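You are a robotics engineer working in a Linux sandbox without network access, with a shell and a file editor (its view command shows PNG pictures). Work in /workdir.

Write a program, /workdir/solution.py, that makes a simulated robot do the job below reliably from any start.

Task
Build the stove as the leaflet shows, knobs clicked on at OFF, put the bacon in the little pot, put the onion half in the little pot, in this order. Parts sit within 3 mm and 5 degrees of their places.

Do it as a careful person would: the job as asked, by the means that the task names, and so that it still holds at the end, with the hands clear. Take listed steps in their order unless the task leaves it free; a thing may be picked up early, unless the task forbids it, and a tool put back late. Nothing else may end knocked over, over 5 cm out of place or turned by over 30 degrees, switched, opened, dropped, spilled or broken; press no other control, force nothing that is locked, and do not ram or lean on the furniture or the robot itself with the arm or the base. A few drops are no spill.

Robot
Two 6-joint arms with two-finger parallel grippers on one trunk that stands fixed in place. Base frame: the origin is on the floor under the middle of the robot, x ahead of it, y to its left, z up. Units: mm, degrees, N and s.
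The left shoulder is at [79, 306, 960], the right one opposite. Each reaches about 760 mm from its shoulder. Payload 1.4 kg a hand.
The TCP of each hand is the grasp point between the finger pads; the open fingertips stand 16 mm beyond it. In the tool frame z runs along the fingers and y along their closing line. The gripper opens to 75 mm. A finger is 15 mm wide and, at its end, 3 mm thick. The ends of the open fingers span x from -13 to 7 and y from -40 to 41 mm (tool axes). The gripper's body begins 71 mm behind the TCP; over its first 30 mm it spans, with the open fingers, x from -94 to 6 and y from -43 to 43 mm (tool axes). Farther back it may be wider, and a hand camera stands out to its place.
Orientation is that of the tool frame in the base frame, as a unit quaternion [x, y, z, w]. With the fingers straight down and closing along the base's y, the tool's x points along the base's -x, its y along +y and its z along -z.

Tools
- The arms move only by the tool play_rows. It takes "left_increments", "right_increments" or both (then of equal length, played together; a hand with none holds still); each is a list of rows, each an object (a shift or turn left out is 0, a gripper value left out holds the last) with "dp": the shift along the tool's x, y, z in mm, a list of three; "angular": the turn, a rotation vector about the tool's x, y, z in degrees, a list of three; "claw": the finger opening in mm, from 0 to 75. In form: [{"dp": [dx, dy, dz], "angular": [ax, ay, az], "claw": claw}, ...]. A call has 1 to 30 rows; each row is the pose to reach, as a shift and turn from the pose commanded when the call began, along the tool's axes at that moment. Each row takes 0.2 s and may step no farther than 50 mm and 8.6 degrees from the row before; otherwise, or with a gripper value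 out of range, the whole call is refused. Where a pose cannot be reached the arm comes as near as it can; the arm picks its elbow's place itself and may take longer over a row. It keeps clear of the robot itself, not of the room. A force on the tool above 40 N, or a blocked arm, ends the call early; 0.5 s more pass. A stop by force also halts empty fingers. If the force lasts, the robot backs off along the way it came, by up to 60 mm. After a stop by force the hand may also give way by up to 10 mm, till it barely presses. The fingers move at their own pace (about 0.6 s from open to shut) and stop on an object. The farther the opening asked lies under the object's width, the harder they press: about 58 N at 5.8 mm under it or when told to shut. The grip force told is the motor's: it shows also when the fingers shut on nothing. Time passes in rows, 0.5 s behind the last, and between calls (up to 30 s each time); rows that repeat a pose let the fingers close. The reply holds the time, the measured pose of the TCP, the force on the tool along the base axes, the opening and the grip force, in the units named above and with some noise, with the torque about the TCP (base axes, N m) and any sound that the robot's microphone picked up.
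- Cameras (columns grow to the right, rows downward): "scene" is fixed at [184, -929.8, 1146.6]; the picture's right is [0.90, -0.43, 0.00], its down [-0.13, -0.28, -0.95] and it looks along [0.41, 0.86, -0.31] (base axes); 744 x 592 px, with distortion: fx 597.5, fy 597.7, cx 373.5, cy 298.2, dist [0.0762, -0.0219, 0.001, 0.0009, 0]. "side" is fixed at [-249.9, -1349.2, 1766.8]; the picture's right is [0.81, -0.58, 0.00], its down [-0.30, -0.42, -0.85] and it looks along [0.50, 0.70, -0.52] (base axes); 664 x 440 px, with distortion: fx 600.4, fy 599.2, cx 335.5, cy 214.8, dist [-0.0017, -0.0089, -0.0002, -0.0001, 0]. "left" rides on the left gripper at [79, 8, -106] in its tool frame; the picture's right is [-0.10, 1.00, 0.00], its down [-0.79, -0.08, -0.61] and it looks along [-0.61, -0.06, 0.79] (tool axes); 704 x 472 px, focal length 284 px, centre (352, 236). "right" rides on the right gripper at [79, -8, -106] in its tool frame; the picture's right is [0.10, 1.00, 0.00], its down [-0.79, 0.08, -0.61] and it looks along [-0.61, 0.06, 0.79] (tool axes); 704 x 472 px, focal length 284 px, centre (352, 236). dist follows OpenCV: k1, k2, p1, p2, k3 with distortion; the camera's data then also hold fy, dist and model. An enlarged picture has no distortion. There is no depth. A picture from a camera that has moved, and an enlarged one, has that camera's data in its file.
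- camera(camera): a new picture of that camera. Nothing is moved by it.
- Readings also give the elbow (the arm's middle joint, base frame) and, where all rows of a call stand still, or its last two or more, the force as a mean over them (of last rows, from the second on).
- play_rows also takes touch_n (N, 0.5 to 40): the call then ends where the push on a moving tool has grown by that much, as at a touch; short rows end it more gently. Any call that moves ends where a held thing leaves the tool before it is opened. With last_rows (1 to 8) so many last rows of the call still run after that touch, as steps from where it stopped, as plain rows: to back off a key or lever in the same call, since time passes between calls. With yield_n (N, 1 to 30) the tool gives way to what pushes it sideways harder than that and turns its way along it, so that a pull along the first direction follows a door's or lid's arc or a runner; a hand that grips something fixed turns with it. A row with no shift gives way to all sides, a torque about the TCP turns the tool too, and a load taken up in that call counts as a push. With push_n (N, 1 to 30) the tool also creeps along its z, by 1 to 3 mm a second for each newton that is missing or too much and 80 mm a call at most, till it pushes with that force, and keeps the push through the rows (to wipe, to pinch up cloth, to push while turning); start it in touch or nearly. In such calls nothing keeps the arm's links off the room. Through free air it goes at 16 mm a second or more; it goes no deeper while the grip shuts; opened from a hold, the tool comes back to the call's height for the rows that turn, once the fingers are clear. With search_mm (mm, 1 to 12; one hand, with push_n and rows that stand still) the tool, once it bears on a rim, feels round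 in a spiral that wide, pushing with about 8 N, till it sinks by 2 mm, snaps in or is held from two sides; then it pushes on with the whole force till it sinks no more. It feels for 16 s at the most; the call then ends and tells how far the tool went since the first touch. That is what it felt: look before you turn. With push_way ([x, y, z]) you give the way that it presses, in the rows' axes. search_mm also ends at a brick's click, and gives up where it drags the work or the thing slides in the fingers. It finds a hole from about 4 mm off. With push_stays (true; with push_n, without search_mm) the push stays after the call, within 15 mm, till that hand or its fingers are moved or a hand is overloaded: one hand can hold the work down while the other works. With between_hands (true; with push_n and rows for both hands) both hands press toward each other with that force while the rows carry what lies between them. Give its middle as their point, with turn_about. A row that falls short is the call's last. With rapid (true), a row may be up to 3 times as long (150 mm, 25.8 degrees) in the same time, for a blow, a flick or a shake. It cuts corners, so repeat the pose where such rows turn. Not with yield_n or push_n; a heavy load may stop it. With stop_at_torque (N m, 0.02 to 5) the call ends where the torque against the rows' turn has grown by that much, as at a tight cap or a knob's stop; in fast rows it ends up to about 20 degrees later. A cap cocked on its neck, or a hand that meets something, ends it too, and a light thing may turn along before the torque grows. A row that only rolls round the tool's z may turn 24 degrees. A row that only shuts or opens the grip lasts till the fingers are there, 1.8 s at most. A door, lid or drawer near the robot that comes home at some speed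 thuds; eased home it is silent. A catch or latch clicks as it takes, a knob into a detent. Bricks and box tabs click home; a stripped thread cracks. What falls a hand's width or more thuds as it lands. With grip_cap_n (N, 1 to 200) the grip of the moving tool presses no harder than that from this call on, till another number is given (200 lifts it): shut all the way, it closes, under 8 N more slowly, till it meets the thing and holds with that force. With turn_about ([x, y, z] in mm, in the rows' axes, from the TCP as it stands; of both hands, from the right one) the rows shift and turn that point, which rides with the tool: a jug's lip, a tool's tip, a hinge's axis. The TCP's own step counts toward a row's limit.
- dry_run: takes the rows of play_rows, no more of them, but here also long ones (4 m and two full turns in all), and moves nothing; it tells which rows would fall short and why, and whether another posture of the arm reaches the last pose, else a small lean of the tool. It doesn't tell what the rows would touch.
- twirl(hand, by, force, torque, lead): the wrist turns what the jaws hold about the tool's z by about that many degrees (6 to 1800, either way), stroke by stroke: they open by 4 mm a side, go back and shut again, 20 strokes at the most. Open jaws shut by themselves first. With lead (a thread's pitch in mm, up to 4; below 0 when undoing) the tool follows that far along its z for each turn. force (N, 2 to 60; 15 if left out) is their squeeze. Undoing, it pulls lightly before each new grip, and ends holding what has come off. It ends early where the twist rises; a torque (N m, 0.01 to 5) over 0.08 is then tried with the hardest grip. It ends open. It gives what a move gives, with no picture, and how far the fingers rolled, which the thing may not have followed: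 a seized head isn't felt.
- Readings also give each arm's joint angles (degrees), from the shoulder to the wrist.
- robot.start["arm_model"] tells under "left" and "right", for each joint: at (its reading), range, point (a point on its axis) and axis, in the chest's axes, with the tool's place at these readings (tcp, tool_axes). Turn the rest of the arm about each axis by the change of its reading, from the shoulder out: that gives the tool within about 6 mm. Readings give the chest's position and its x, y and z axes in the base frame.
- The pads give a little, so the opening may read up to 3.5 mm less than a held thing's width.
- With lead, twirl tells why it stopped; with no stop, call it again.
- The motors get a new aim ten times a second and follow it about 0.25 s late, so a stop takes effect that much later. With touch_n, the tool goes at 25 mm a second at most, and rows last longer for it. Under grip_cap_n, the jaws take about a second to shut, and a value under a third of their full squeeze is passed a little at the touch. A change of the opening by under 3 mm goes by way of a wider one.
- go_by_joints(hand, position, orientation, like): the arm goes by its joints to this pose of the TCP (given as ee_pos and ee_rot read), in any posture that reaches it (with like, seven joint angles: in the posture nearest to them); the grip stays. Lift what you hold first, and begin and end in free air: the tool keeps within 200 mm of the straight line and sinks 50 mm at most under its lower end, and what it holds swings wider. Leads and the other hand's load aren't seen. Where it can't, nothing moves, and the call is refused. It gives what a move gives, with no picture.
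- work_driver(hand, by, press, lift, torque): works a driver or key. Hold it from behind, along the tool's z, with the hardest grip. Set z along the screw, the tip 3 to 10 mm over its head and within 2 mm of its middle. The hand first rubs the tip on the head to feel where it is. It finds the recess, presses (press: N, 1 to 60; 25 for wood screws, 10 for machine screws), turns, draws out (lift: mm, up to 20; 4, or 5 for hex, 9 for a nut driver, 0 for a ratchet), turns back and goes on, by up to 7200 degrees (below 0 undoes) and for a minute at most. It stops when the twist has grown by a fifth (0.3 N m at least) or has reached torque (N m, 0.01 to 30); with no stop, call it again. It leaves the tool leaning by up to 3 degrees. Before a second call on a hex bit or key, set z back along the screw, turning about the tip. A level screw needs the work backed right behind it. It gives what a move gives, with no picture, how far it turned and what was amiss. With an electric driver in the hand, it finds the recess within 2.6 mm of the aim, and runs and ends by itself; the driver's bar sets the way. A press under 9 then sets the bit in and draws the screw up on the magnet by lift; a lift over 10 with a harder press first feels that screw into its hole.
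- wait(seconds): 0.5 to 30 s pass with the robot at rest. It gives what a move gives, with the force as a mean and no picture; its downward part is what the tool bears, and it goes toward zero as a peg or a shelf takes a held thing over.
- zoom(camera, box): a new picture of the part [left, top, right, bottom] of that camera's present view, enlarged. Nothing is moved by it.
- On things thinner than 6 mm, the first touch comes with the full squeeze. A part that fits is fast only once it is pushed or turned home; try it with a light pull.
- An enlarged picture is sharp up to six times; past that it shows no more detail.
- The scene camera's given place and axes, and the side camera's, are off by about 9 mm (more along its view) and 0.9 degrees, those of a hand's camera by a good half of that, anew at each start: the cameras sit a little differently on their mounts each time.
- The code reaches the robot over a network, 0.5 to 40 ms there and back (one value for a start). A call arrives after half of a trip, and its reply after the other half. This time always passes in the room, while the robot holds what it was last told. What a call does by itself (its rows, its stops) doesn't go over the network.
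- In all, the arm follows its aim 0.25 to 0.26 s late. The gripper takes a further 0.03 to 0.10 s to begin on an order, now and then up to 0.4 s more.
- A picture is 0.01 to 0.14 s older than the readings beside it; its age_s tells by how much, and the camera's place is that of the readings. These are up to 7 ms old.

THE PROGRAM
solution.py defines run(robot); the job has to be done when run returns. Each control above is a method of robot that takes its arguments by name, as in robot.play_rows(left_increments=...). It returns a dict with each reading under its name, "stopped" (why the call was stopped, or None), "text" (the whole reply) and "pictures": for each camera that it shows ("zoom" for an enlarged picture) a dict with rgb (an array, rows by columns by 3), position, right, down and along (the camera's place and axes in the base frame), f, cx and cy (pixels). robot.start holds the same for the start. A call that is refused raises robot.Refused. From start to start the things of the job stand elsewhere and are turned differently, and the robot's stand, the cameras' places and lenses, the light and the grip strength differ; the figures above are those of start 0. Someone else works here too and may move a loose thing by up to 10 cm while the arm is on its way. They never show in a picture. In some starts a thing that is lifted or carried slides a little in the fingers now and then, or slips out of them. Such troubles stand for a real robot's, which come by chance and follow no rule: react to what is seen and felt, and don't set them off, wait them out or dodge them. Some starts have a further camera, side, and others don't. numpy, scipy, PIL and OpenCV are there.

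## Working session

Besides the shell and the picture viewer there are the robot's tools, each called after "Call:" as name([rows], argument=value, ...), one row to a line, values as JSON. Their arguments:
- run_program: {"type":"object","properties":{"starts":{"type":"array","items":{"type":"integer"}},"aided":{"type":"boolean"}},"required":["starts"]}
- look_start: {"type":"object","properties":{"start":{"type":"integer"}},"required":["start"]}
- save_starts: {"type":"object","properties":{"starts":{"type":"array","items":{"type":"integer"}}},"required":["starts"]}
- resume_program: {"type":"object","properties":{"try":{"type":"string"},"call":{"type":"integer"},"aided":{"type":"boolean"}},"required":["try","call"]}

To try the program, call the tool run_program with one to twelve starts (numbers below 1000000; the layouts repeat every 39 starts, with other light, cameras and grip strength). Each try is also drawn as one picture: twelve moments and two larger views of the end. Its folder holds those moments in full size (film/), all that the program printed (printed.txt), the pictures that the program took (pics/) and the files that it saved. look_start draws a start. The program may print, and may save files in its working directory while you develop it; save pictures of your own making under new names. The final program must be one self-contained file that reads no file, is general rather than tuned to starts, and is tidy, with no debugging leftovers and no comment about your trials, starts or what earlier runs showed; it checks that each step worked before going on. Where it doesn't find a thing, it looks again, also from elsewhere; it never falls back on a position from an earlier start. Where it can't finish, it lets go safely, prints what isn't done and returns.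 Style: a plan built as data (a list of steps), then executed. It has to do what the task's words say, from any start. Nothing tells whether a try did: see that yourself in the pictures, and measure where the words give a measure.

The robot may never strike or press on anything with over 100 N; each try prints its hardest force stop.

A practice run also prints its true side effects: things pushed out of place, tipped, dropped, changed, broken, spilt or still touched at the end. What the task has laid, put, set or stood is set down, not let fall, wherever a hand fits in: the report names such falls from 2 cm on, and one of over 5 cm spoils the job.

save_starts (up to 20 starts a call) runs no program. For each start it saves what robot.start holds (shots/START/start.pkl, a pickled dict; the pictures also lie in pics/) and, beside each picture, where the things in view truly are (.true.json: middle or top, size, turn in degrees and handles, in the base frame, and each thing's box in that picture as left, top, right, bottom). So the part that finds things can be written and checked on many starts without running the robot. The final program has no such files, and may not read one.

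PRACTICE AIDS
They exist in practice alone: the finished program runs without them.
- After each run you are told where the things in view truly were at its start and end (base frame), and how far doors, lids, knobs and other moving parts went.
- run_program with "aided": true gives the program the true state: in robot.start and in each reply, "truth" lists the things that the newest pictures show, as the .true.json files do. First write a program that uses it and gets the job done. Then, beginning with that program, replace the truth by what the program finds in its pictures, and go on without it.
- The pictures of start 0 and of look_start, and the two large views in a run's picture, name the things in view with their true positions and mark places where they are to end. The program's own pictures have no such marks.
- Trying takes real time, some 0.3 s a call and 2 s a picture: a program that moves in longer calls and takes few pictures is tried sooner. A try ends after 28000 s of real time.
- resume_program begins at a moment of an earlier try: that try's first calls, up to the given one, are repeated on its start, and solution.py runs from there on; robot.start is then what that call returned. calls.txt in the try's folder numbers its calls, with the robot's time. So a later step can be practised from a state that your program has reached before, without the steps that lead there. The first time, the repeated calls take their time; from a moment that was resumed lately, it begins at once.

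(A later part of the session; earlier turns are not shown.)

```bash
cd /workdir; export OMP_NUM_THREADS=1 OPENBLAS_NUM_THREADS=1; python dev/t_hand2.py '035_*' '038_*' '039_*' '047_*' '048_*' '050_*' 2>&1 | cut -c1-170; cat dev/debug.py
```

```text
792
035_start79 35 black cover t49 shift(los,perp) [-6.4  1.3] err [-5.2 -0.6] rot 0 sc 0.80 lean 1/2
035_start79 64 bacon t49 shift(los,perp) [-2.7 -0.5] err [0.6 0.5] rot 4 sc 0.83 lean 2/2
035_start80 71 bacon t46 shift(los,perp) [ 1.5 -3.9] err [-0.2 -3.7] rot 15 sc 0.80 lean 15/0
035_start82 59 bacon t41 shift(los,perp) [ 2.4 -1.5] err [ 2.6 -1.7] rot 9 sc 0.80 lean 9/1
035_start84 51 pan support t22 shift(los,perp) [ 0.5 -3.5] err [-0.1 -0.1] rot 3 sc 0.76 lean 4/4
035_start85 45 pan support t15 shift(los,perp) [ 1.6 -2.5] err [-0.6  1.4] rot 3 sc 0.78 lean 3/4
035_start85 58 bacon t46 shift(los,perp) [ 4.5 -6.7] err [ 4.4 -2.9] rot 12 sc 0.73 lean 11/2
035_start88 43 pan support t8 shift(los,perp) [ 1.2 -3.8] err [ 0.6 -0.5] rot 4 sc 0.79 lean 4/4
038_start162 20 knob t16 shift(los,perp) [-0.1  3.9] err [-1.1  1.9] rot -1 sc 0.75 lean 1/1
038_start167 43 black cover t8 shift(los,perp) [ 3.  -3.4] err [0. 0.] rot 0 sc 0.73 lean 2/1
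038_start170 36 black cover t28 shift(los,perp) [2.5 0.6] err [ 2.4 -2.5] rot -1 sc 0.71 lean 1/0
038_start170 44 pan support t21 shift(los,perp) [ 0.9 -3.8] err [-1.8 -1.3] rot 3 sc 0.76 lean 4/4
038_start170 50 bacon t40 shift(los,perp) [7.3 0.3] err [-1.1  0. ] rot 11 sc 0.82 lean 12/0
038_start196 39 black cover t47 shift(los,perp) [ 1.  -3.4] err [-0.2 -0.2] rot -3 sc 0.86 lean 3/1
038_start196 49 pan support t21 shift(los,perp) [ 0.  -4.7] err [-1.1 -0.5] rot 4 sc 0.76 lean 5/5
038_start196 56 bacon t49 shift(los,perp) [ 2.9 -2. ] err [ 3.7 -2.8] rot 11 sc 0.81 lean 9/2
038_start197 18 knob t0 shift(los,perp) [3.5 2.1] err [-3.9  2. ] rot 1 sc 0.64 lean 1/1
038_start199 54 bacon t41 shift(los,perp) [ 5.3 -2.4] err [-22.9   0.2] rot 10 sc 0.79 lean 10/0
039_start158 54 black cover t8 shift(los,perp) [-2.9 -1.8] err [ 1.1 -1.6] rot -6 sc 0.71 lean 6/8
039_start158 62 pan support t16 shift(los,perp) [-0.7 -3. ] err [ 1.1 -0.2] rot -1 sc 0.73 lean 0/0
039_start162 38 brass ring t44 shift(los,perp) [-1.1 -2.3] err [ 2.  -5.8] rot 8 sc 0.53 lean 8/1
039_start162 49 black cover t49 shift(los,perp) [-2.7  1.7] err [-4.9 -3.9] rot -2 sc 0.75 lean 1/1
039_start195 33 brass ring t44 shift(los,perp) [-6.4  0.2] err [-10.8  -2.9] rot -0 sc 0.59 lean 2/0
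039_start195 48 brass ring t53 shift(los,perp) [-0.1  3.2] err [-1.8  1. ] rot -1 sc 0.55 lean 6/11
039_start195 59 black cover t53 shift(los,perp) [ 6.3 -1. ] err [ 5.9 -2.3] rot 1 sc 0.80 lean 2/0
039_start195 78 bacon t60 shift(los,perp) [ 0.8 -3.6] err [-9.8  1.1] rot -2 sc 0.64 lean 19/21
039_start196 75 bacon t49 shift(los,perp) [ 2.9 -2.5] err [ 4.1 -2.7] rot 11 sc 0.81 lean 9/2
039_start197 66 pan support t8 shift(los,perp) [4.6 1.3] err [2.4 1.5] rot -5 sc 0.74 lean 4/4
039_start197 69 pan support t16 shift(los,perp) [ 0.1 -3.2] err [ 0.1 -1. ] rot -0 sc 0.70 lean 1/0
047_start339 51 bacon t42 shift(los,perp) [10.5 -1.6] err [13.4 -2.3] rot 10 sc 0.78 lean 8/1
047_start341 23 knob t33 shift(los,perp) [ 3.8 -0.2] err [0.4 0.5] rot 0 sc 0.73 lean 0/0
047_start341 29 alloy base t50 shift(los,perp) [-1.3  3. ] err [-3.1 -3.3] rot 0 sc 0.54 lean 1/0
047_start355 48 pan support t37 shift(los,perp) [-1.7 -2.5] err [-3.4 -1.6] rot 2 sc 0.68 lean 3/3
047_start356 52 bacon t33 shift(los,perp) [12.1  0.2] err [-2.9  7. ] rot -7 sc 0.61 lean 7/90
047_start392 57 pan support t8 shift(los,perp) [ 2.3 -1. ] err [2.8 1.8] rot -3 sc 0.73 lean 3/3
047_start392 60 pan support t16 shift(los,perp) [-0.8 -2.4] err [ 0.4 -0.6] rot -0 sc 0.72 lean 1/0
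048_start431 17 knob t0 shift(los,perp) [1.3 2.2] err [-5.1  3. ] rot 1 sc 0.62 lean 1/1
048_start431 56 pan support t16 shift(los,perp) [-1.3 -2.3] err [0.9 0.2] rot -0 sc 0.69 lean 1/1
048_start434 54 bacon t33 shift(los,perp) [ 2.7 -2.2] err [-15.    6.1] rot 0 sc 0.52 lean 1/90
048_start447 56 bacon t37 shift(los,perp) [4.6 2. ] err [2.3 0.3] rot -0 sc 0.77 lean 0/0
048_start456 52 bacon t42 shift(los,perp) [ 7.1 -2.2] err [ 6.3 -2.7] rot 11 sc 0.83 lean 9/2
048_start458 29 alloy base t50 shift(los,perp) [0.2 2.7] err [-1.  -2.3] rot 0 sc 0.68 lean 1/0
048_start458 58 bacon t57 shift(los,perp) [ 4.1 -0.3] err [-26.8   6.7] rot 1 sc 0.73 lean 16/16
050_start468 55 black cover t53 shift(los,perp) [ 6.4 -1.2] err [ 5.3 -1.1] rot 2 sc 0.70 lean 2/0
050_start468 59 black cover t53 shift(los,perp) [-6.7 -0.7] err [-8.6 -0.7] rot 7 sc 0.71 lean 8/8
050_start468 63 black cover t52 shift(los,perp) [ 6.3 -1.2] err [-0.9  1.8] rot 3 sc 0.70 lean 3/2
050_start468 72 black cover t53 shift(los,perp) [-3.7 -0.8] err [-6.3 -0.3] rot 10 sc 0.74 lean 10/10
050_start468 76 black cover t52 shift(los,perp) [ 5.8 -0.4] err [ 6.4 -2.3] rot 3 sc 0.69 lean 4/2
050_start468 80 black cover t52 shift(los,perp) [-6.4 -1. ] err [-7.6 -0.9] rot 8 sc 0.68 lean 9/8
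050_start468 84 black cover t52 shift(los,perp) [ 6.4 -0.4] err [ 5.9 -2.4] rot 3 sc 0.72 lean 3/1
050_start468 88 black cover t53 shift(los,perp) [-5.5 -0.4] err [-6.8 -0.4] rot 8 sc 0.71 lean 9/9
050_start468 92 black cover t53 shift(los,perp) [ 6.4 -2.1] err [ 6.2 -2.4] rot 3 sc 0.74 lean 4/2
050_start468 106 pan support t46 shift(los,perp) [-0.7 -3.4] err [ 1.1 -1.3] rot 3 sc 0.62 lean 4/4
050_start469 16 knob t29 shift(los,perp) [1.3 2.3] err [-2.6  0.4] rot -1 sc 0.66 lean 1/1
050_start474 30 brass ring t28 shift(los,perp) [ 0.6 -2.7] err [-2.3 -1.2] rot -1 sc 0.72 lean 1/1
050_start474 42 pan support t22 shift(los,perp) [ 0.4 -3.5] err [1.2 1.1] rot 3 sc 0.79 lean 3/4
050_start481 21 knob t22 shift(los,perp) [3.2 0.8] err [ 1. -0.] rot 0 sc 0.73 lean 0/0
050_start481 55 pan support t8 shift(los,perp) [ 0.4 -4.7] err [ 0.1 -0.5] rot 4 sc 0.77 lean 5/5
050_start481 69 bacon t1 shift(los,perp) [4.4 0.9] err [7.7 3.5] rot -0 sc 0.91 lean 0/1
050_start482 51 bacon t40 shift(los,perp) [26.   5.8] err [24.9  6.9] rot 12 sc 0.74 lean 13/1
050_start491 54 bacon t20 shift(los,perp) [2.4 0.7] err [1. 1.] rot -8 sc 0.86 lean 8/2
050_start491 57 onion half t47 shift(los,perp) [1.5 2.5] err [ 0.1 -1.7] rot 1 sc 0.69 lean 2/0
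050_start494 25 alloy base t16 shift(los,perp) [ 1.1 -2.7] err [ 1.1 -0.3] rot 2 sc 0.67 lean 3/2
050_start494 45 pan support t21 shift(los,perp) [-1.1 -2.6] err [-1. -1.] rot -0 sc 0.73 lean 1/1
050_start495 60 bacon t33 shift(los,perp) [5.1 0.4] err [ 7.9 -0.6] rot 1 sc 0.72 lean 1/0
050_start497 65 onion half t54 shift(los,perp) [ 0.7 -2.9] err [-19.3   9.3] rot 1 sc 0.66 lean 18/20
050_start504 27 alloy base t16 shift(los,perp) [ 0.8 -2.6] err [-1.3 -0.5] rot -0 sc 0.62 lean 0/0
knob 0 30 76 ahead err -0.4 sd 1.0
knob 30 45 28 ahead err -1.0 sd 1.0
knob 45 70 5 ahead err 0.3 sd 0.6
alloy base 0 30 73 ahead err -0.2 sd 1.1
alloy base 30 45 27 ahead err -0.3 sd 0.7
alloy base 45 70 10 ahead err -1.2 sd 1.2
brass ring 0 30 68 ahead err -1.0 sd 0.8
brass ring 30 45 37 ahead err -1.2 sd 1.8
brass ring 45 70 13 ahead err -0.9 sd 3.1
black cover 0 30 50 ahead err -0.5 sd 0.9
black cover 30 45 39 ahead err -1.1 sd 0.9
black cover 45 70 21 ahead err -0.5 sd 0.8
pan support 0 30 61 ahead err -0.0 sd 1.2
pan support 30 45 24 ahead err -1.5 sd 0.9
pan support 45 70 13 ahead err -1.1 sd 1.2
little pot 0 30 11 ahead err -0.2 sd 0.7
little pot 30 45 10 ahead err -0.9 sd 1.5
little pot 45 70 11 ahead err -1.2 sd 1.7
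bacon 0 30 3 ahead err -1.0 sd 4.2
bacon 30 45 18 ahead err -1.4 sd 2.9
bacon 45 70 14 ahead err -2.2 sd 8.2
onion half 0 30 17 ahead err 0.7 sd 0.5
onion half 30 45 23 ahead err -2.5 sd 13.8
onion half 45 70 12 ahead err -12.1 sd 27.6
import pickle,time
np.set_printoptions(precision=2,suppress=True,linewidth=200)
DBG=dict(follow=[],looks=[],notes=[])
def debug_follow(arm,motors,ways,path,push):
    DBG['follow'].append(dict(h=arm.hand,want=motors,ways=ways,got=arm.motors.copy(),order=arm.order.copy(),path=np.array(path),held=arm.held.kind.name if arm.held else None,grip=arm.grip,push=push,trim=arm.trim.copy(),clock=arm.reply['clock'],force=arm.reply[arm.hand+'_wrist_force']))
def debug_look(arm,view,picture,reply):
    view.truth=reply.get('truth')
    view.index=len(DBG['looks'])
    DBG['looks'].append(dict(h=arm.hand,pic={k:(v if k!='rgb' else cv2.imencode('.png',v)[1]) for k,v in picture.items()},angles=view.angles,frame=view.frame.copy(),width=arm.width,mount=arm.mount,tool=arm.tool,truth=view.truth))
def debug_save(robot,**more):
    pickle.dump(dict({k:v for k,v in DBG.items() if k!='file'},start=robot.start,**more),open('log.pkl','wb'))
def debug_note(*what):
    def fmt(x):
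        if isinstance(x,(float,np.floating)): return '%.2f'%x
        if isinstance(x,(list,tuple)): return '('+' '.join(fmt(y) for y in x)+')'
        return str(x)
    line=' '.join(fmt(x) for x in what); DBG['notes'].append(line)
    if DBG.get('echo'): print(line)
    if DBG.get('file'): DBG['file'].write(line+'\n'); DBG['file'].flush()
def debug_play(arm,reply):
    extra=[l for l in reply['text'].splitlines() if not l.startswith(('clock','left_','right_','chest ','left joints','right joints','stops so far','truth'))]
    if reply['stopped'] or extra: debug_note('   REPLY',reply['stopped'],extra,[k for k in reply if not k.startswith(('clock','left','right','chest ','text','stopped','pictures','truth'))])
def debug_start(robot):
    DBG['file']=open('dbg.txt','w'); DBG['t0']=time.time(); DBG['fits']=[]; return Spy(robot)
def debug_fit(what,view,kind,fit,expected,others,axes=None):
    d=difference(fit.frame,expected)
    if axes is not None: d=np.kron(np.eye(2),axes[:3,:3]).T@d
    debug_note('  ',what,'#%d'%view.index,kind.name,fit.score,int(fit.count),d,'lean',lean_of(fit.frame),'z',fit.frame[2,3])
    if what=='check' and getattr(view,'truth',None): debug_truth(view.truth,kind,fit,expected,axes)
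    if 'fits' in DBG: DBG['fits'].append(dict(what=what,i=view.index,kind=KINDS_BY_NAME(kind),frame=fit.frame,expected=expected,view=view.frame.copy(),score=fit.score,others=[(SHAPE_INDEX(s),f) for s,f in others]))
ALLK=[KNOB,BASE,RING,COVER,SUPPORT,POT,ONION,BACON,BACON_ON_SIDE,BACON_ON_END]
def KINDS_BY_NAME(kind): return [k is kind for k in ALLK].index(True)
def SHAPE_INDEX(shape): return ([k.shape is shape for k in ALLK]+[shape is STOVE,True]).index(True)
class Spy:
    def __init__(s,robot): s.r=robot; s.start=robot.start; s.Refused=robot.Refused; DBG['calls']=[]
    def __getattr__(s,name):
        def call(**kw):
            rep=getattr(s.r,name)(**kw); DBG['calls'].append((name,kw,{k:v for k,v in rep.items() if k!='pictures'})); return rep
        return call
TRUE_NAMES={'alloy base':'alloy ring base','black cover':'black flame cover','brass ring':'brass flame ring','knob':'stove knob'}
def debug_truth(T,kind,fit,expected,stove):
    try:
        if isinstance(T,dict): T=T.get('things',T)
        st=[t for t in T if t['name']=='table stove'][0]; S=pose(rot_z(st['yaw']),(*st['centre'][:2],792))
        if stove is None: return
        want=inverse(stove)@expected
        c=[(carry(inverse(S),t['centre'])-want[:3,3],t) for t in T if t['name']==TRUE_NAMES.get(kind.name,kind.name) and 'centre' in t]
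        d,t=min(c,key=lambda p:length(p[0][:2]))
        debug_note('      TRUE',kind.name,d[:2],'z',t['centre'][2],'yaw',float(wrap(t['yaw']-st['yaw']-yaw_of(want),kind.period or 1)),'tilt',t['tilt'])
    except Exception as e: debug_note('      no truth',repr(e))
_run=run
def run(robot):
    try: _run(robot)
    finally: debug_save(robot)
```

```bash
cd /workdir; cat src/25_things.py src/55_scene.py
```

```text
# ---------------------------------------------------------------- the things of the job

# What the hand has to keep clear of: a rounded rectangle (or only its wall), solid from its top downward.
Block = namedtuple("Block", "frame top half radius wall", defaults=((0.0, 0.0), 0.0, 0.0))

# A way to hold a part: at which azimuths, how wide it is there, how high the fingertips stand on it, where the
# pads lie along and across the tool's azimuth, how much farther along it for each degree of tilt, at which tilts,
# and what it costs.
TILTS = (-45, -36, -27, -19, -10, 0, 8, 16, 22, 28, 33, 37, 41, 44, 47, 50, 53)
Way = namedtuple("Way", "azimuths width tips outward aside per_tilt tilts cost", defaults=(0.0, 0.0, 0.0, TILTS, 0.0))

# All tool poses round a part and their costs, by azimuth and variant, with each variant's width.
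Holds = namedtuple("Holds", "poses costs widths")

# A kind of part. Its frame lies in the middle of its underside, and it looks the same after a turn by
# period (0 if round). Its weight and the squeeze that it bears are in N.
Kind = namedtuple("Kind", "name shape blocks radius height period weight squeeze holds colours")

HOME = np.eye(4)
AZIMUTHS, ALL_ROUND = range(0, 360, 5), range(0, 360, 10)
STOVE_HEIGHT, STOVE_HALF = 52.0, (165.0, 105.0)
BURNERS, STEMS = ((-82.0, 28.0), (82.0, 28.0)), ((-45.0, -76.0), (45.0, -76.0))
BOARD_HALF, BOARD_HEIGHT, BOARD_WALL = (160.0, 130.0), 9.0, (10.0, 39.0)
POT_FLOOR, POT_FLOOR_RADIUS = 4.0, 55.8
FIRM, GENTLE = 200, 14


def holds(*ways):
    poses, costs, widths = [], [], []
    for way in ways:
        for tilt, (rank, tip) in itertools.product(way.tilts, enumerate(way.tips)):
            axes = pointing(0, tilt)
            height = tip + 5.5 * math.cos(math.radians(tilt)) + 6.0 * abs(math.sin(math.radians(tilt)))
            tool = pose(axes, [way.outward + way.per_tilt * tilt, way.aside, height] - 10.5 * axes[:, 2])
            poses.append([pose(rot_z(azimuth)) @ tool for azimuth in AZIMUTHS])
            cost = way.cost + 2.0 * rank + ((tilt - 10) / 22) ** 2
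            costs.append(np.where(np.isin(AZIMUTHS, way.azimuths), cost, np.inf))
            widths.append(way.width)
    return Holds(np.swapaxes(poses, 0, 1), np.transpose(costs), np.array(widths))


def circle(radius, height, count=12):
    angles = (np.arange(count) + 0.5) * 2 * math.pi / count
    return np.c_[radius * np.cos(angles), radius * np.sin(angles), np.full(count, height)]


def rectangle(x, y, height):
    """Points along the sides of a rectangle of these half lengths."""
    marks = np.linspace(-0.85, 0.85, 5)
    return np.array([(a * x, b * y, height) for k in marks for end in (-1, 1) for a, b in ((k, end), (end, k))])


def stove_shape():
    shape = Shape(5).box((-165, 165), (-104.8, 104.8), (-45, 0), radius=4, crease=0, foot=False)
    for x, y in BURNERS:
        shape.lathe([(0, 0, -1), (54.9, 0, 0.5), (54.9, 3.6, 0.3), (53.1, 4.9, 0), (0, 4.9, -1)], (x, y, 0), 3)
        shape.lathe([(0, 4.9, -1), (9.9, 4.9, 0), (9.9, 17, 0.5), (7.2, 19.2, 1), (0, 19.2, -1)], (x, y, 0), 1.5)
    for x, y in STEMS:
        shape.lathe([(0, 0, -1), (7.9, 0, 1), (7.9, 3, 1), (2.9, 3, -1), (2.9, 14.9, 0), (2, 16, 0), (0, 16, -1)],
                    (x, y, 0), 1.5)
    return shape


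def board_shape():
    (x, y), (thickness, height) = BOARD_HALF, BOARD_WALL
    return Shape(6).box((-x, x), (-y, y), (0, BOARD_HEIGHT)).box((x - thickness, x), (-y, y), (0, height), foot=False)


def knob_kind():
    shape = Shape(1.5).lathe([(0, 0, -1), (15.9, 0, 1), (15.9, 13.3, 0.5), (14.6, 15.7, 0.5), (0, 15.7, -1)])
    shape.box((-4.1, 4.1), (-15.2, 15.2), (13.7, 26.6), radius=1.2, crease=0.2, foot=False)
    pointer = [(-1.5, 2, 26.6), (1.5, 2, 26.6), (1.5, 14.3, 26.6), (-1.5, 14.3, 26.6)]
    for i in range(4):
        shape.line(pointer[i - 1], pointer[i], UP, UP, crease=2, spacing=1)
    return Kind("knob", shape, [Block(HOME, 27, radius=16)], 16, 27, 360, 0.2, FIRM, holds(Way(ALL_ROUND, 32, (4, 7))),
                [(circle(10, 13), "black brown"), (circle(27, 12), "not black")])


def base_kind():
    shape = Shape(2).lathe([(10.5, 0, -1), (29, 0, 0.5), (29, 11.15, 1), (16.35, 11.15, 0.7), (16.35, 16.1, 1),
                            (15, 18.2, 1), (10.5, 18.2, 1)])
    blocks = [Block(HOME, 11, radius=28.5), Block(HOME, 18, radius=16.2)]
    return Kind("alloy base", shape, blocks, 28.5, 18, 0, 0.6, FIRM, holds(Way(ALL_ROUND, 57, (3, 5))),
                [(circle(22, 11), "grey white"), (circle(39, 9), "not grey white")])


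def ring_kind():
    shape = Shape(2).lathe([(17.3, 0, 0.5), (26.1, 0, 0.5), (26.1, 10.5, 0.5), (25.65, 11.25, 0.5), (18.15, 11.25, 1),
                            (17.3, 10.1, 1)])
    return Kind("brass ring", shape, [Block(HOME, 12, radius=25.5)], 25.5, 12, 0, 0.8, FIRM,
                holds(Way(ALL_ROUND, 51, (3, 5))), [(circle(21, 9), "brass"), (circle(36, 8), "not brass")])


def cover_kind():
    shape = Shape(2).lathe([(0, 0, -1), (15, 0, 0), (15, 5.1, -1), (27.8, 5.1, 1), (27.8, 12.5, 0.5), (0, 14, -1)])
    return Kind("black cover", shape, [Block(HOME, 14, radius=28)], 28, 14, 0, 1.0, FIRM,
                holds(Way(ALL_ROUND, 56, (3, 5))), [(circle(21, 12), "black grey"), (circle(39, 10), "not black grey")])


def support_kind():
    shape, blocks = Shape(3).lathe([(56.6, 0, 0), (63.4, 0, 0), (63.4, 6.6, 0.2), (56.6, 6.6, 0.2)]), []
    diagonals = (45, 135, 225, 315)
    for angle in diagonals:
        upright = pose(rot_z(angle) @ rot_x(90))
        shape.prism([(56.9, 6.6), (62.9, 6.6), (62.9, 49.4), (56.9, 49.4)], -3.2, 3.2, upright, 0.5, 0)
        shape.prism([(31.3, 42.5), (57.9, 33.3), (57.9, 49.4), (31.3, 49.4)], -3.2, 3.2, upright, 0.5, 0)
        blocks.append(Block(pose(rot_z(angle)) @ shift(46.4), 50, (15.6, 3.2)))
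    blocks.append(Block(HOME, 7, radius=59.1, wall=3.4))
    return Kind("pan support", shape, blocks, 62.5, 50, 90, 2.0, FIRM,
                holds(Way(diagonals, 6.4, (31,), outward=-53), Way(diagonals, 6.4, (31,), outward=50)),
                [(circle(59, 4, 24), "black brown"), (circle(74, 4), "not black"), (circle(42, 4), "not black")])


def pot_kind():
    """The pot is held by its wall: deep, except by a very flat hand, in which a deep hold lets it turn."""
    shape = Shape(2).lathe([(0, 0, -1), (53.2, 0, 0), (60, 12.6, 0), (60.2, 53.2, -1), (61.2, 53.7, 0), (61.2, 55.7, 0),
                            (60.2, 56.2, 0), (58.4, 55.2, 1.5), (56.7, 4, -1), (0, 4, -1)], spacing=4)
    blocks = [Block(HOME, 58, radius=59, wall=4.5), Block(HOME, POT_FLOOR, radius=59)]
    for angle in (0, 180):
        shape.box((58.6, 77.8), (-17.5, 17.5), (42.6, 50.5), frame=pose(rot_z(angle)), radius=2, crease=0)
        blocks.append(Block(pose(rot_z(angle)) @ shift(69), 50.5, (9, 17.4)))
    off_handles = [azimuth for azimuth in AZIMUTHS if abs(wrap(azimuth, 180)) <= 50]
    deep = [Way(off_handles, 3.5, (29,), -8.2, aside, 0.39, TILTS[4:-3]) for aside in (-59.3, 59.3)]
    shallow = [Way(off_handles, 3.5, (39,), -3.6, aside, 0.17, TILTS[4:], 2.0) for aside in (-59.3, 59.3)]
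    return Kind("little pot", shape, blocks, 61, 56, 180, 5.5, FIRM, holds(*deep, *shallow),
                [(circle(46, 54), "cream board grey"), (circle(59, 25, 24), "red")])


def bacon_kind(lying):
    """The piece of bacon, lying as this rotation turns it."""
    x, y, height = np.abs(lying @ [38, 30, 27])
    shape = Shape(1.5)
    for layer in ((-13.2, 0.0), (0.0, 7.3), (7.3, 13.2)):
        shape.box((-18.6, 18.6), (-14.7, 14.7), layer, frame=pose(lying, UP * height / 2), radius=1.0, crease=0.4)
    tips = (height / 2 - 5, height - 11)
    return Kind("bacon", shape, [Block(HOME, height, (x / 2, y / 2))], math.hypot(x, y) / 2, height,
                180 if lying[2, 2] > 0.5 else 360, 0.3, GENTLE, holds(Way((0, 180), y, tips), Way((90, 270), x, tips)),
                [(circle(10, 22), "brown red black grey"), (circle(36, 14), "not brown red black grey")])


def onion_kind():
    dome = [(22 * math.cos(a), 4.5 + 23.7 * math.sin(a), 0) for a in np.radians(range(0, 90, 12))]
    shape = Shape(2).lathe([(0, 0, -1), (21, 0, 1), *dome, (3.5, 28.2, 1), (0, 28.2, -1)])
    return Kind("onion half", shape, [Block(HOME, 28, radius=22)], 22, 28, 0, 0.3, GENTLE,
                holds(Way(ALL_ROUND, 44, (2.5, 4.5))),
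                [(circle(13, 15), "white cream grey"), (circle(33, 12), "not white cream grey")])


STOVE, BOARD = stove_shape(), board_shape()
STOVE_BLOCKS = [Block(HOME, 0, STOVE_HALF)] + [
    Block(shift(*at), top, radius=radius)
    for places, tiers in ((BURNERS, ((55, 5), (10, 19))), (STEMS, ((8, 3), (4, 16))))
    for at in places for radius, top in tiers]
STOVE_COLOURS = [(rectangle(150, 92, 0), "white grey"), (rectangle(200, 140, 0), "not white")] + [
    (circle(38, 5, 6) + [*at, 0], "not board table") for at in BURNERS]
BOARD_BLOCKS = [Block(HOME, BOARD_HEIGHT, BOARD_HALF),
                Block(shift(BOARD_HALF[0] - BOARD_WALL[0] / 2), BOARD_WALL[1], (BOARD_WALL[0] / 2, BOARD_HALF[1]))]
BOARD_OUTLINE = np.array([(1, 1, 1), (-1, 1, 1), (-1, -1, 1), (1, -1, 1)]) * (*BOARD_HALF, BOARD_HEIGHT)
KNOB, BASE, RING, COVER, SUPPORT, POT, ONION = (
    make() for make in (knob_kind, base_kind, ring_kind, cover_kind, support_kind, pot_kind, onion_kind))
BACON, BACON_ON_SIDE, BACON_ON_END = (bacon_kind(lying) for lying in (np.eye(3), rot_x(90), rot_y(90)))
FOOD = (BACON.name, ONION.name)

# The parts on the table, each with its ways of lying and its number, the easiest to tell first.
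PARTS = (((POT,), 1), ((RING,), 2), ((SUPPORT,), 2), ((BASE,), 2), ((COVER,), 2), ((KNOB,), 2), ((ONION,), 1),
         ((BACON, BACON_ON_SIDE, BACON_ON_END), 1))


def ways_of_lying(kind):
    return next(kinds for kinds, _ in PARTS if kinds[0].name == kind.name)


# ---------------------------------------------------------------- what stands where

ROBOT_BLOCKS = [Block(shift(39), 866, (125, 434), 10)] + [
    Block(pose(None, shoulder(side)), 100, radius=70) for side in SIDES.values()]
WORKTOP = 740.0
FAR = (3000.0, 3000.0)


class Thing:
    """A part: loose, with its pose in the base frame, or built in, with its pose on the stove.

    For each time that it did not sit right, misses holds the pose of the hand that let it go and how far it was off.
    """

    def __init__(self, kind, frame):
        self.kind, self.frame, self.let_go_by, self.misses = kind, frame, HOME, []


def beside(block, points):
    """How far points lie outside a block's outline, and how high above its top."""
    local = carry(inverse(block.frame), points)
    outside = np.abs(local[..., :2]) - block.half
    distance = np.linalg.norm(np.maximum(outside, 0), axis=-1) + np.minimum(outside.max(-1), 0) - block.radius
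    return np.abs(distance) - block.wall if block.wall else distance, local[..., 2] - block.top


def placed(blocks, frame):
    return [block._replace(frame=frame @ block.frame) for block in blocks]


def gaps(blocks, tools, points, enough=30.0):
    """The gap between each block and points (with their padding) that ride with each of the tool poses."""
    world = points[:, :3] @ tools[:, :3, :3].transpose(0, 2, 1) + tools[:, None, :3, 3]
    result = np.full((len(blocks), len(tools)), enough)
    x, y, z = world.transpose(2, 0, 1).astype(np.float32)
    margin = (points[:, 3] + enough).astype(np.float32)
    for row, block in zip(result, blocks):
        (a, b, c), (cx, cy, cz) = block.frame[:3, 2].tolist(), block.frame[:3, 3].tolist()
        size = math.hypot(*block.half) + block.radius + block.wall + margin + 40 * math.hypot(a, b)
        near = ((np.abs(x - cx) < size) & (np.abs(y - cy) < size)
                & (a * x + b * y + c * z < a * cx + b * cy + c * cz + block.top + margin))
        which, point = np.nonzero(near)
        np.minimum.at(row, which, np.maximum(*beside(block, world[which, point])) - points[point, 3])
    return result


class Scene:
    """All that the robot knows of the table."""

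    def __init__(self, calibration):
        self.calibration, self.boards, self.loose, self.built = calibration, [], [], []

    @property
    def stove(self):
        return self.calibration.stove

    @property
    def table(self):
        return self.stove[2, 3] - STOVE_HEIGHT

    @property
    def pot(self):
        return next(thing for thing in self.built if thing.kind is POT)

    def things(self, *without):
        """Kind and pose in the base frame of each part."""
        return ([(thing.kind, thing.frame) for thing in self.loose if thing not in without]
                + [(thing.kind, self.stove @ thing.frame) for thing in self.built if thing not in without])

    def build_in(self, thing, seat):
        self.loose.remove(thing)
        self.built.append(thing)
        thing.frame = seat

    def lacking(self, name=None):
        """How many parts, or how many of that name, are not known."""
        known = [kind.name for kind, _ in self.things()]
        return sum(number - known.count(kinds[0].name) for kinds, number in PARTS if name in (None, kinds[0].name))

    def taken(self, kind, frame):
        """Whether a known part is in the way of one that would lie there."""
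        return any(length((place - frame)[:2, 3]) < 0.82 * (other.radius + kind.radius)
                   for other, place in self.things()
                   if other.name == kind.name or place[2, 3] + other.height > frame[2, 3] + 4)

    def bodies(self, *without):
        return [(kind.shape, frame) for kind, frame in self.things(*without)]

    def extent(self):
        """Two corners of the part of the table that the stove and the boards take up."""
        corners = np.vstack([carry(self.stove, rectangle(*STOVE_HALF, 0))]
                            + [carry(board, rectangle(*BOARD_HALF, 0)) for board in self.boards])
        return corners.min(0)[:2], corners.max(0)[:2]

    def blocks(self, without=None):
        """All obstacles. The hand stays in front of the leaflet and the clutter, and near the boards."""
        low, high = self.extent()
        blocks = ROBOT_BLOCKS + placed(STOVE_BLOCKS, self.stove) + [
            Block(HOME, self.table, FAR),
            Block(pose(rot_y(-63), (high[0] + 25, 0, self.table)), 0, FAR),
            Block(pose(rot_x(90), (0, high[1] + 170, 0)), 0, FAR),
            Block(pose(rot_x(-90), (0, low[1] - 300, 0)), 0, FAR)]
        for board in self.boards:
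            blocks += placed(BOARD_BLOCKS, board)
        for kind, frame in self.things(without):
            blocks += placed(kind.blocks, frame)
        return blocks

    def ledges(self):
        """The level faces over the table on which a part may lie: the boards, the stove and what is built on it."""
        built = [Block(self.stove @ thing.frame, POT_FLOOR if thing.kind is POT else thing.kind.height,
                       radius=thing.kind.radius) for thing in self.built if thing.kind.name not in FOOD]
        return [BOARD_BLOCKS[0]._replace(frame=at) for at in self.boards] + placed(STOVE_BLOCKS, self.stove) + built

    def grounded(self, places):
        """Points on the surface at these places (x, y)."""
        points = np.concatenate([places, np.full_like(places[..., :1], self.table)], -1)
        for ledge in self.ledges():
            points[..., 2] = np.where(beside(ledge, points)[0] < 0, ledge.frame[2, 3] + ledge.top, points[..., 2])
        return points

    def rests(self, kind, place, yaw):
        """The poses in which a part may lie about there: flat, or leaning on a board's edge."""
        round_about = self.grounded(place[:2] + np.vstack([circle(11, 0), 0 * UP])[:, :2])
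        frames = [pose(rot_z(yaw), (*place[:2], level)) for level in np.unique(round_about[:, 2])]
        for ledge in self.ledges()[:len(self.boards)]:
            distance, *steps = beside(ledge, np.r_[place[:2], 0] + np.eye(4, 3, -1)[:3])[0]
            outward = unit(np.r_[np.array(steps) - distance, 0])
            profile = kind.shape.edges[:, :3] @ np.c_[outward @ rot_z(yaw), UP]
            extent = -profile[profile[:, 1] < BOARD_HEIGHT - 1, 0].min()
            for lean in range(3, 40) if -8 < distance < extent + 3 else ():
                away, height = (profile @ rot_z(lean)[:2, :2]).T
                if (height[away < -np.clip(distance, 2, extent - 3)] - height.min() > BOARD_HEIGHT - 0.3).all():
                    rotation = turn(np.cross(UP, outward) * lean) @ rot_z(yaw)
                    frames.append(pose(rotation, (*place[:2], self.table - height.min())))
                    break
        return frames

    def free_spots(self, thing):
        """Flat places between and on the boards where a part can be set down for a while."""
        low, high = self.extent()
        radius = thing.kind.radius
        spots = self.grounded(floor_grid(low + [radius - 35, radius], high - radius, 30).reshape(-1, 2))
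        rim = self.grounded(spots[:, None, :2] + circle(radius + 6, 0)[:, :2])
        free = (np.ptp(rim[..., 2], axis=1) < 1) & (spots[:, 2] < self.table + 2 * BOARD_HEIGHT)
        for block in self.blocks(thing):
            distance, height = beside(block, spots)
            free &= (distance > radius + (14 if thing.kind is not POT else 26)) | (height > -1) | (
                (height > -BOARD_HEIGHT - 1) & (distance > radius + 6))
        return spots[free]
```

```bash
cd /workdir; export OMP_NUM_THREADS=1 OPENBLAS_NUM_THREADS=1; cat dev/t_fits.py; python dev/t_fits.py 050_start468 55 59 63 ; grep -n "kept/slid" -A1 runs/050_start468/dbg.txt | sed -n 20,70p | cut -c1-160
```

```text
"""usage: t_fits.py run idx... : overlay of logged fits by view index"""
exec(open('/workdir/dev/load.py').read())
L=getlog(sys.argv[1]); ims=[]
SH=[k.shape for k in ALLK]+[STOVE,BOARD]
for a in sys.argv[2:]:
    whole=a.endswith('w'); i=int(a.rstrip('w'))
    v=logview(L,i); fs=[f for f in L['fits'] if f['i']==i]
    if not fs: ims.append(v.rgb[...,::-1].copy()); continue
    f=fs[-1]; v.frame=f['view']; k=ALLK[f['kind']]; K=1 if whole else 3
    im=draw(v,[(k.shape,f['frame'])],[(SH[j],fr) for j,fr in f['others']],k=K,r=.7 if whole else 1.2)
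    im=im if whole else crop(v,im,f['frame']@shift(z=k.height/2),k.radius+25,k=K,out=420)
    cv2.putText(im,'%d %s %.2f'%(i,f['what'],f['score']),(4,16),0,.55,(0,0,255),2); ims.append(im)
h=max(i.shape[0] for i in ims); w=max(i.shape[1] for i in ims); cols=max(1,min(len(ims),1420//w))
out=np.zeros((h*-(-len(ims)//cols),w*cols,3),np.uint8)
for n,i in enumerate(ims): out[n//cols*h:n//cols*h+i.shape[0],n%cols*w:n%cols*w+i.shape[1]]=i
cv2.imwrite('/workdir/view/f.png',out)
143-   in hand #29 alloy base 0.57 155 [-0.01 -0.02  0.02  0.05  0.1  -0.07] lean 0.54 z 834.97
--
148:   kept/slid 0.60 128.73 0.62 128.72 1.06
149-   in hand #30 alloy base 0.60 128 [-0.18  0.04 -0.01 -0.07  0.33  0.03] lean 0.99 z 834.94
--
165:   kept/slid 0.52 142.42 0.53 141.60 1.03
166-   in hand #33 brass ring 0.52 142 [ 0.47 -0.05 -0.1   0.03  0.55  0.1 ] lean 0.42 z 837.46
--
171:   kept/slid 0.45 150.49 0.51 144.09 1.23
172-   in hand #34 brass ring 0.45 150 [ 1.25  0.31  0.8  -0.33 -2.36  0.08] lean 2.74 z 843.67
--
187:   kept/slid 0.69 160.06 0.68 159.61 0.99
188-   in hand #37 brass ring 0.69 160 [ 0.2   0.08  0.29 -0.17 -0.38  0.13] lean 0.46 z 770.90
--
200:   kept/slid 0.65 113.08 0.77 111.21 1.29
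201-   in hand #39 brass ring 0.77 111 [ 3.95 -1.07 -4.11  1.35  0.4   0.76] lean 0.30 z 840.63
--
207:   kept/slid 0.73 78.08 0.74 88.81 1.17
208-   in hand #40 brass ring 0.73 78 [-0.06 -0.1  -0.1   0.13  0.01 -0.08] lean 1.02 z 844.82
--
216:   kept/slid 0.79 76.34 0.77 76.31 0.95
217-   in hand #41 brass ring 0.79 76 [-0.2   0.17 -0.15 -0.12 -0.12  0.  ] lean 0.87 z 847.38
--
222:   kept/slid 0.78 76.33 0.69 84.70 0.91
223-   in hand #42 brass ring 0.78 76 [ 0.01  0.06 -0.06 -0.08  0.02  0.1 ] lean 0.32 z 844.04
--
228:   kept/slid 0.74 77.10 0.71 81.86 1.00
229-   in hand #43 brass ring 0.74 77 [-0.04  0.09 -0.04 -0.03 -0.04 -0.07] lean 0.42 z 844.58
--
237:   kept/slid 0.71 77.10 0.71 85.44 1.11
238-   in hand #44 brass ring 0.71 77 [-0.01  0.11  0.01 -0.06  0.02 -0.05] lean 0.73 z 844.41
--
244:   kept/slid 0.68 77.10 0.75 85.59 1.31
245-   in hand #45 brass ring 0.75 85 [ -0.41   0.15 -18.25  -0.16   0.02   0.19] lean 0.60 z 856.14
--
252:   kept/slid 0.63 64.61 0.85 87.42 2.12
253-   in hand #46 brass ring 0.85 87 [-2.61 -0.13  3.44 -0.11 -0.11 -0.21] lean 3.69 z 847.97
--
272:   kept/slid 0.60 134.61 0.62 136.99 1.07
273-   in hand #48 brass ring 0.60 134 [ 0.83 -0.04  1.19  0.07 -0.5  -0.08] lean 0.64 z 838.83
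--
287:   kept/slid 0.85 80.69 0.86 82.04 1.04
288-   in hand #51 black cover 0.85 80 [-0.9  -0.05  0.09  0.15 -1.6  -0.17] lean 1.14 z 842.98
--
306:   kept/slid 0.53 55.79 0.70 58.44 1.70
307-   in hand #55 black cover 0.70 58 [-2.49 -0.4   5.85  0.57  1.66 -0.06] lean 2.04 z 842.10
--
325:   kept/slid 0.44 81.61 0.71 79.70 2.32
326-   in hand #59 black cover 0.71 79 [ 4.92 -0.18 -5.86  0.1   7.45  1.48] lean 8.17 z 840.53
--
348:   kept/slid 0.59 58.12 0.70 71.64 1.64
```

View /workdir/view/f.png

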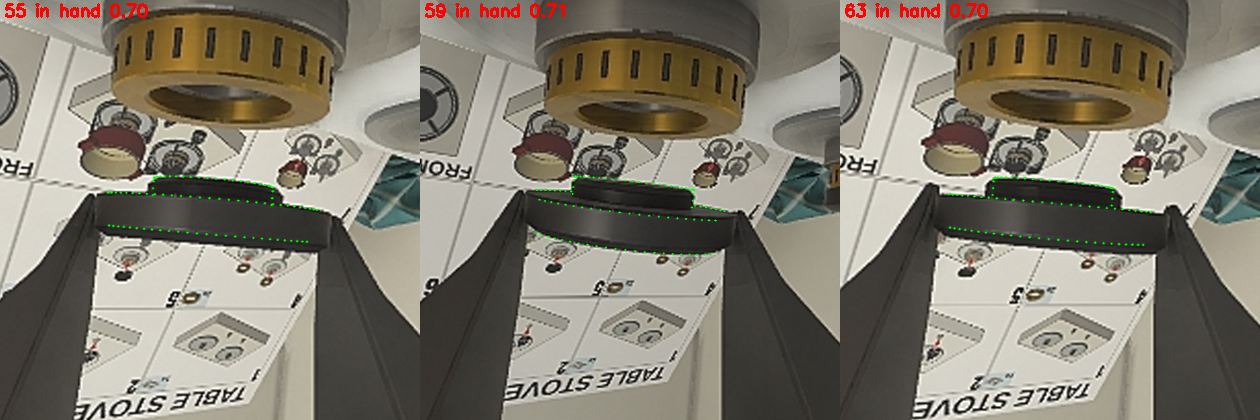

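```bash
cd /workdir; sed -n 176,345p runs/050_start468/dbg.txt | cut -c1-170 | grep -v "line up\|   stove\|kept/slid"
```

```text
   lowered [-0.12  0.11  3.07  0.05 -0.21  0.04] (-2.10 0.40 1.30)
   lowered [ 1.63 -0.29  2.65  0.01 -0.38  0.04] (-6.50 0.60 2.10)
   check #35 brass ring 0.68 208 [ 0.76  1.74 -0.56 -0.43  0.03 -0.  ] lean 0.43 z 810.70
      TRUE brass ring [-0.08 -0.12] z 815.00 yaw 0.00 tilt 0
STEP put a brass ring on the right base 359.64
 leg brass ring right 46.09 tilt 50.00 final True [ 29.47  40.04 122.91 -32.14  89.1    0.08] [25.99 70.29 41.42 19.02 93.05  3.16]
   inspect #36 brass ring 0.74 197 [-2.61 -3.66  3.05 -0.11 -0.18  0.  ] lean 0.10 z 742.99
 leg brass ring right 26.10 tilt 37.00 final False [ 29.29  40.2  110.5   -7.09  89.12  -0.36] [  8.19  44.4  101.13  -1.78  88.65  -1.38]
   take miss [ 1.63  0.34  0.85 -0.02 -0.27  0.14]
   gripped 49.80 51 58.10 [ 1.81  0.44  0.77  0.03 -0.37  0.14]
   in hand #37 brass ring 0.69 160 [ 0.2   0.08  0.29 -0.17 -0.38  0.13] lean 0.46 z 770.90
   lowered [ 1.95  0.94  3.94 -0.06 -0.59 -0.12] (-3.40 -0.40 4.00)
   lowered [ 2.8   1.12  4.07 -0.02 -0.81 -0.11] (-4.60 -1.40 2.90)
STEP put a brass ring on the right base 394.85
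 leg brass ring right 18.86 tilt 53.00 final True [  8.3   42.72 117.63 -32.72  88.46  -0.81] [26.14 67.01 49.52 11.07 93.32  3.07]
   inspect #38 brass ring 0.76 185 [-0.47  0.6   4.93 -0.14  0.06 -0.  ] lean 0.15 z 752.39
 leg brass ring right 7.92 tilt 53.00 final True [  8.39  42.13 117.76 -32.27  88.53  -0.76] [26.15 67.17 49.67 10.76 93.32  3.08]
   take miss [-0.61  0.05 -1.13  0.06  0.19 -0.08]
   gripped 50.20 51 57.70 [-0.51  0.27 -1.12  0.07  0.13 -0.06]
   in hand #39 brass ring 0.77 111 [ 3.95 -1.07 -4.11  1.35  0.4   0.76] lean 0.30 z 840.63
   lowered [ 0.85 -0.05  5.69 -0.17 -0.5  -0.25] (-7.00 -4.10 2.70)
   lowered [ 1.75  0.36  5.61 -0.01 -0.82 -0.25] (-1.70 -0.90 2.70)
   in hand #40 brass ring 0.73 78 [-0.06 -0.1  -0.1   0.13  0.01 -0.08] lean 1.02 z 844.82
   lowered [ 0.72  0.44  5.29  0.1  -0.23  0.05] (-6.80 -2.30 1.90)
   lowered [ 1.07  0.58  5.4   0.15 -0.35  0.05] (-4.70 -1.70 3.00)
   in hand #41 brass ring 0.79 76 [-0.2   0.17 -0.15 -0.12 -0.12  0.  ] lean 0.87 z 847.38
   lowered [ 0.49  0.38  5.09  0.02 -0.16  0.03] (-5.30 -2.00 2.50)
   lowered [ 0.22  0.23  5.    0.   -0.14  0.03] (-3.00 -1.60 3.60)
   in hand #42 brass ring 0.78 76 [ 0.01  0.06 -0.06 -0.08  0.02  0.1 ] lean 0.32 z 844.04
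   lowered [ 0.15 -0.08  5.74 -0.18  0.04 -0.07] (-8.00 -4.30 1.60)
   lowered [ 0.77  0.22  5.62 -0.11 -0.11 -0.07] (-9.00 -5.50 2.50)
   in hand #43 brass ring 0.74 77 [-0.04  0.09 -0.04 -0.03 -0.04 -0.07] lean 0.42 z 844.58
   lowered [ 1.6   0.54  5.51 -0.4  -0.11 -0.09] (-9.30 -4.30 1.70)
   lowered [ 1.06  0.21  5.55 -0.37 -0.2  -0.1 ] (1.60 0.90 3.60)
   in hand #44 brass ring 0.71 77 [-0.01  0.11  0.01 -0.06  0.02 -0.05] lean 0.73 z 844.41
   lowered [-0.11 -0.29  4.83 -0.3  -0.38 -0.35] (-7.30 -3.50 2.20)
   lowered [ 0.33 -0.11  4.76 -0.32 -0.35 -0.35] (-11.90 -5.90 3.80)
   in hand #45 brass ring 0.75 85 [ -0.41   0.15 -18.25  -0.16   0.02   0.19] lean 0.60 z 856.14
   lowered [ 5.9   3.18 16.35  0.8  -2.09  0.02] (-8.80 -4.80 3.70)
   lowered [ 6.06  3.22 16.16  0.93 -2.37  0.02] (-3.30 -1.90 4.80)
   in hand #46 brass ring 0.85 87 [-2.61 -0.13  3.44 -0.11 -0.11 -0.21] lean 3.69 z 847.97
   lowered [ 3.48  1.93 16.56  0.37 -1.57 -0.09] (-5.10 -2.20 3.40)
   lowered [ 6.3   3.25 16.33  0.6  -2.03 -0.09] (-7.50 -3.50 4.00)
TROUBLE the brass ring does not go down on its place
   lowered [ 5.16  0.68  9.81  0.25 -1.66  0.07] (-4.10 -0.20 4.50)
   lowered [ 6.13  0.82  9.75  0.3  -1.98  0.07] (-4.00 -1.30 7.40)
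STEP put a brass ring on the right base 517.82
 leg brass ring right 17.58 tilt 53.00 final True [  8.36  41.17 118.15 -33.83  88.46  -0.87] [ 22.3   69.44  44.67  15.1   74.32 -11.74]
   inspect #47 brass ring 0.76 190 [ 15.63   4.31 -10.32  -0.42   2.13  -0.02] lean 0.12 z 752.73
 leg brass ring right 17.97 tilt 53.00 final True [  8.64  44.89 111.32 -28.48  88.7   -0.7 ] [ 22.3   69.44  44.67  15.1   74.32 -11.74]
   take miss [ 1.21 -0.15  0.57 -0.15 -0.13  0.  ]
   gripped 50.10 51 58.70 [ 1.88 -0.04  0.77 -0.13 -0.23  0.  ]
   in hand #48 brass ring 0.60 134 [ 0.83 -0.04  1.19  0.07 -0.5  -0.08] lean 0.64 z 838.83
   lowered [ 0.37  0.27  2.95  0.06 -0.29  0.08] (-0.20 0.60 0.30)
   lowered [-0.2   0.03  0.5   0.01 -0.12  0.08] (-1.60 -1.40 1.90)
   check #49 brass ring 0.73 181 [-0.08 -0.6   0.88  0.01  0.    0.  ] lean 0.01 z 813.18
      TRUE brass ring [-0.   -0.85] z 815.00 yaw 0.00 tilt 0
STEP put a black cover on the left ring 543.55
 leg black cover left 7.27 tilt 44.00 final True [45.18 68.06 55.17 13.27 93.79  3.75] [12.75 59.15 56.45 20.12 86.37 -3.96]
   inspect #50 black cover 0.77 105 [-0.48 -2.14  2.25 -0.58 -0.71  0.  ] lean 0.24 z 751.69
 leg black cover left 4.41 tilt 44.00 final True [45.44 67.54 56.1  12.17 94.11  3.8 ] [12.75 59.15 56.45 20.12 86.37 -3.96]
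   take miss [ 0.25  1.29 -0.92  0.23 -0.15  0.14]
   gripped 54.60 56 58.00 [ 0.6   0.94 -1.31  0.14 -0.25  0.14]
   in hand #51 black cover 0.85 80 [-0.9  -0.05  0.09  0.15 -1.6  -0.17] lean 1.14 z 842.98
   lowered [ 1.16 -0.32  1.83 -0.03 -0.16 -0.21] (-4.70 1.50 0.40)
   lowered [ 0.77 -0.4   0.18 -0.   -0.07 -0.25] (-2.60 0.50 1.70)
   check #52 black cover 0.85 107 [ 1.13  0.08 -0.8  -0.42  0.2  -0.  ] lean 0.47 z 819.28
      TRUE black cover [-0.11 -1.12] z 823.00 yaw 0.00 tilt 0
STEP put a black cover on the right ring 573.80
 leg black cover right 49.89 tilt 28.00 final False [14.98 64.24 57.66 30.59 91.5   4.72] [ 8.65 49.06 86.97 16.71 89.16 -1.2 ]
   inspect #53 black cover 0.85 110 [ 0.67 -2.88  6.48 -0.51  0.04 -0.  ] lean 0.20 z 752.65
 leg black cover right 24.88 tilt 53.00 final True [ 15.64  50.9   97.8  -20.85  94.27   3.56] [ 22.11  68.64  44.2   16.37  74.37 -11.78]
   inspect #54 black cover 0.66 96 [ 0.7   0.15 -0.09  0.18 -1.03 -0.  ] lean 1.04 z 752.56
 leg black cover right 23.46 tilt 53.00 final True [ 15.63  51.02  97.56 -20.74  94.27   3.55] [ 22.11  68.64  44.2   16.37  74.37 -11.78]
   take miss [-0.76 -0.35 -2.3  -0.15  0.17  0.11]
   take miss [-0.65 -0.32 -2.36 -0.14  0.14  0.11]
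   take miss [ 0.01 -0.13 -1.05 -0.09 -0.01  0.11]
   gripped 54.60 56 57.80 [ 0.03 -0.12 -0.82 -0.09 -0.03  0.11]
   in hand #55 black cover 0.70 58 [-2.49 -0.4   5.85  0.57  1.66 -0.06] lean 2.04 z 842.10
   lowered [ 0.01  0.5   3.05 -0.38 -0.15  0.04] (-3.70 -1.10 2.20)
   lowered [ 0.74  0.79  2.6  -0.24 -0.49  0.04] (-3.60 -1.50 2.50)
   check #56 black cover 0.81 102 [ 1.84 -3.54  3.55 -5.16 -2.58  0.  ] lean 5.77 z 823.46
      TRUE black cover [ 0.89 -3.88] z 827.00 yaw 0.00 tilt 8
   check #57 black cover 0.73 104 [ 2.33 -1.9   2.43 -5.19 -3.51  0.  ] lean 6.27 z 821.43
      TRUE black cover [ 0.89 -3.88] z 827.00 yaw 0.00 tilt 8
TROUBLE the black cover does not sit right
STEP put a black cover on the right ring 615.97
 leg black cover right 24.22 tilt 53.00 final True [ 22.21  67.25  47.1   14.94  74.39 -11.9 ] [ 22.32  68.91  44.55  15.81  74.46 -11.84]
   inspect #58 black cover 0.72 105 [-1.55 -0.39  0.61 -2.87  5.08 -0.  ] lean 5.83 z 822.78
 leg black cover right 21.68 tilt 53.00 final True [ 22.23  66.61  48.24  14.44  74.4  -11.89] [ 22.32  68.91  44.55  15.81  74.46 -11.84]
   take miss [ 0.55 -0.19  0.5   0.   -0.   -0.21]
   gripped 54.80 56 58.10 [ 1.17  0.39  0.23  0.21 -0.21 -0.18]
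   in hand #59 black cover 0.71 79 [ 4.92 -0.18 -5.86  0.1   7.45  1.48] lean 8.17 z 840.53
   lowered [-0.08  0.19  2.61  0.1  -0.05 -0.07] (-5.90 -2.40 1.60)
   lowered [ 1.35  0.77  2.42  0.29 -0.51 -0.07] (-3.80 -1.40 2.70)
   check #60 black cover 0.63 101 [-5.72  6.55  3.77  7.02  6.43 -0.01] lean 9.52 z 822.89
      TRUE black cover [-5.79  5.36] z 827.00 yaw 0.00 tilt 9
   check #61 black cover 0.82 112 [-5.62  5.01  5.21  6.    5.74 -0.  ] lean 8.30 z 823.99
      TRUE black cover [-5.79  5.36] z 827.00 yaw 0.00 tilt 9
TROUBLE the black cover does not sit right
STEP put a black cover on the right ring 648.49
 leg black cover right 21.67 tilt 53.00 final True [ 20.07  67.05  52.81   3.49  62.92 -17.14] [ 22.36  69.    44.59  15.75  74.44 -11.87]
   inspect #62 black cover 0.67 97 [ 2.23  0.14 -1.67  1.01 -1.5  -0.05] lean 10.08 z 823.07
 leg black cover right 19.82 tilt 53.00 final True [ 19.92  66.75  55.29  -0.62  62.61 -16.78] [ 22.36  69.    44.59  15.75  74.44 -11.87]
   take miss [-0.93  0.13 -1.76 -0.06  0.23  0.04]
   take miss [-0.49 -0.46 -2.08 -0.17  0.2  -0.22]
```

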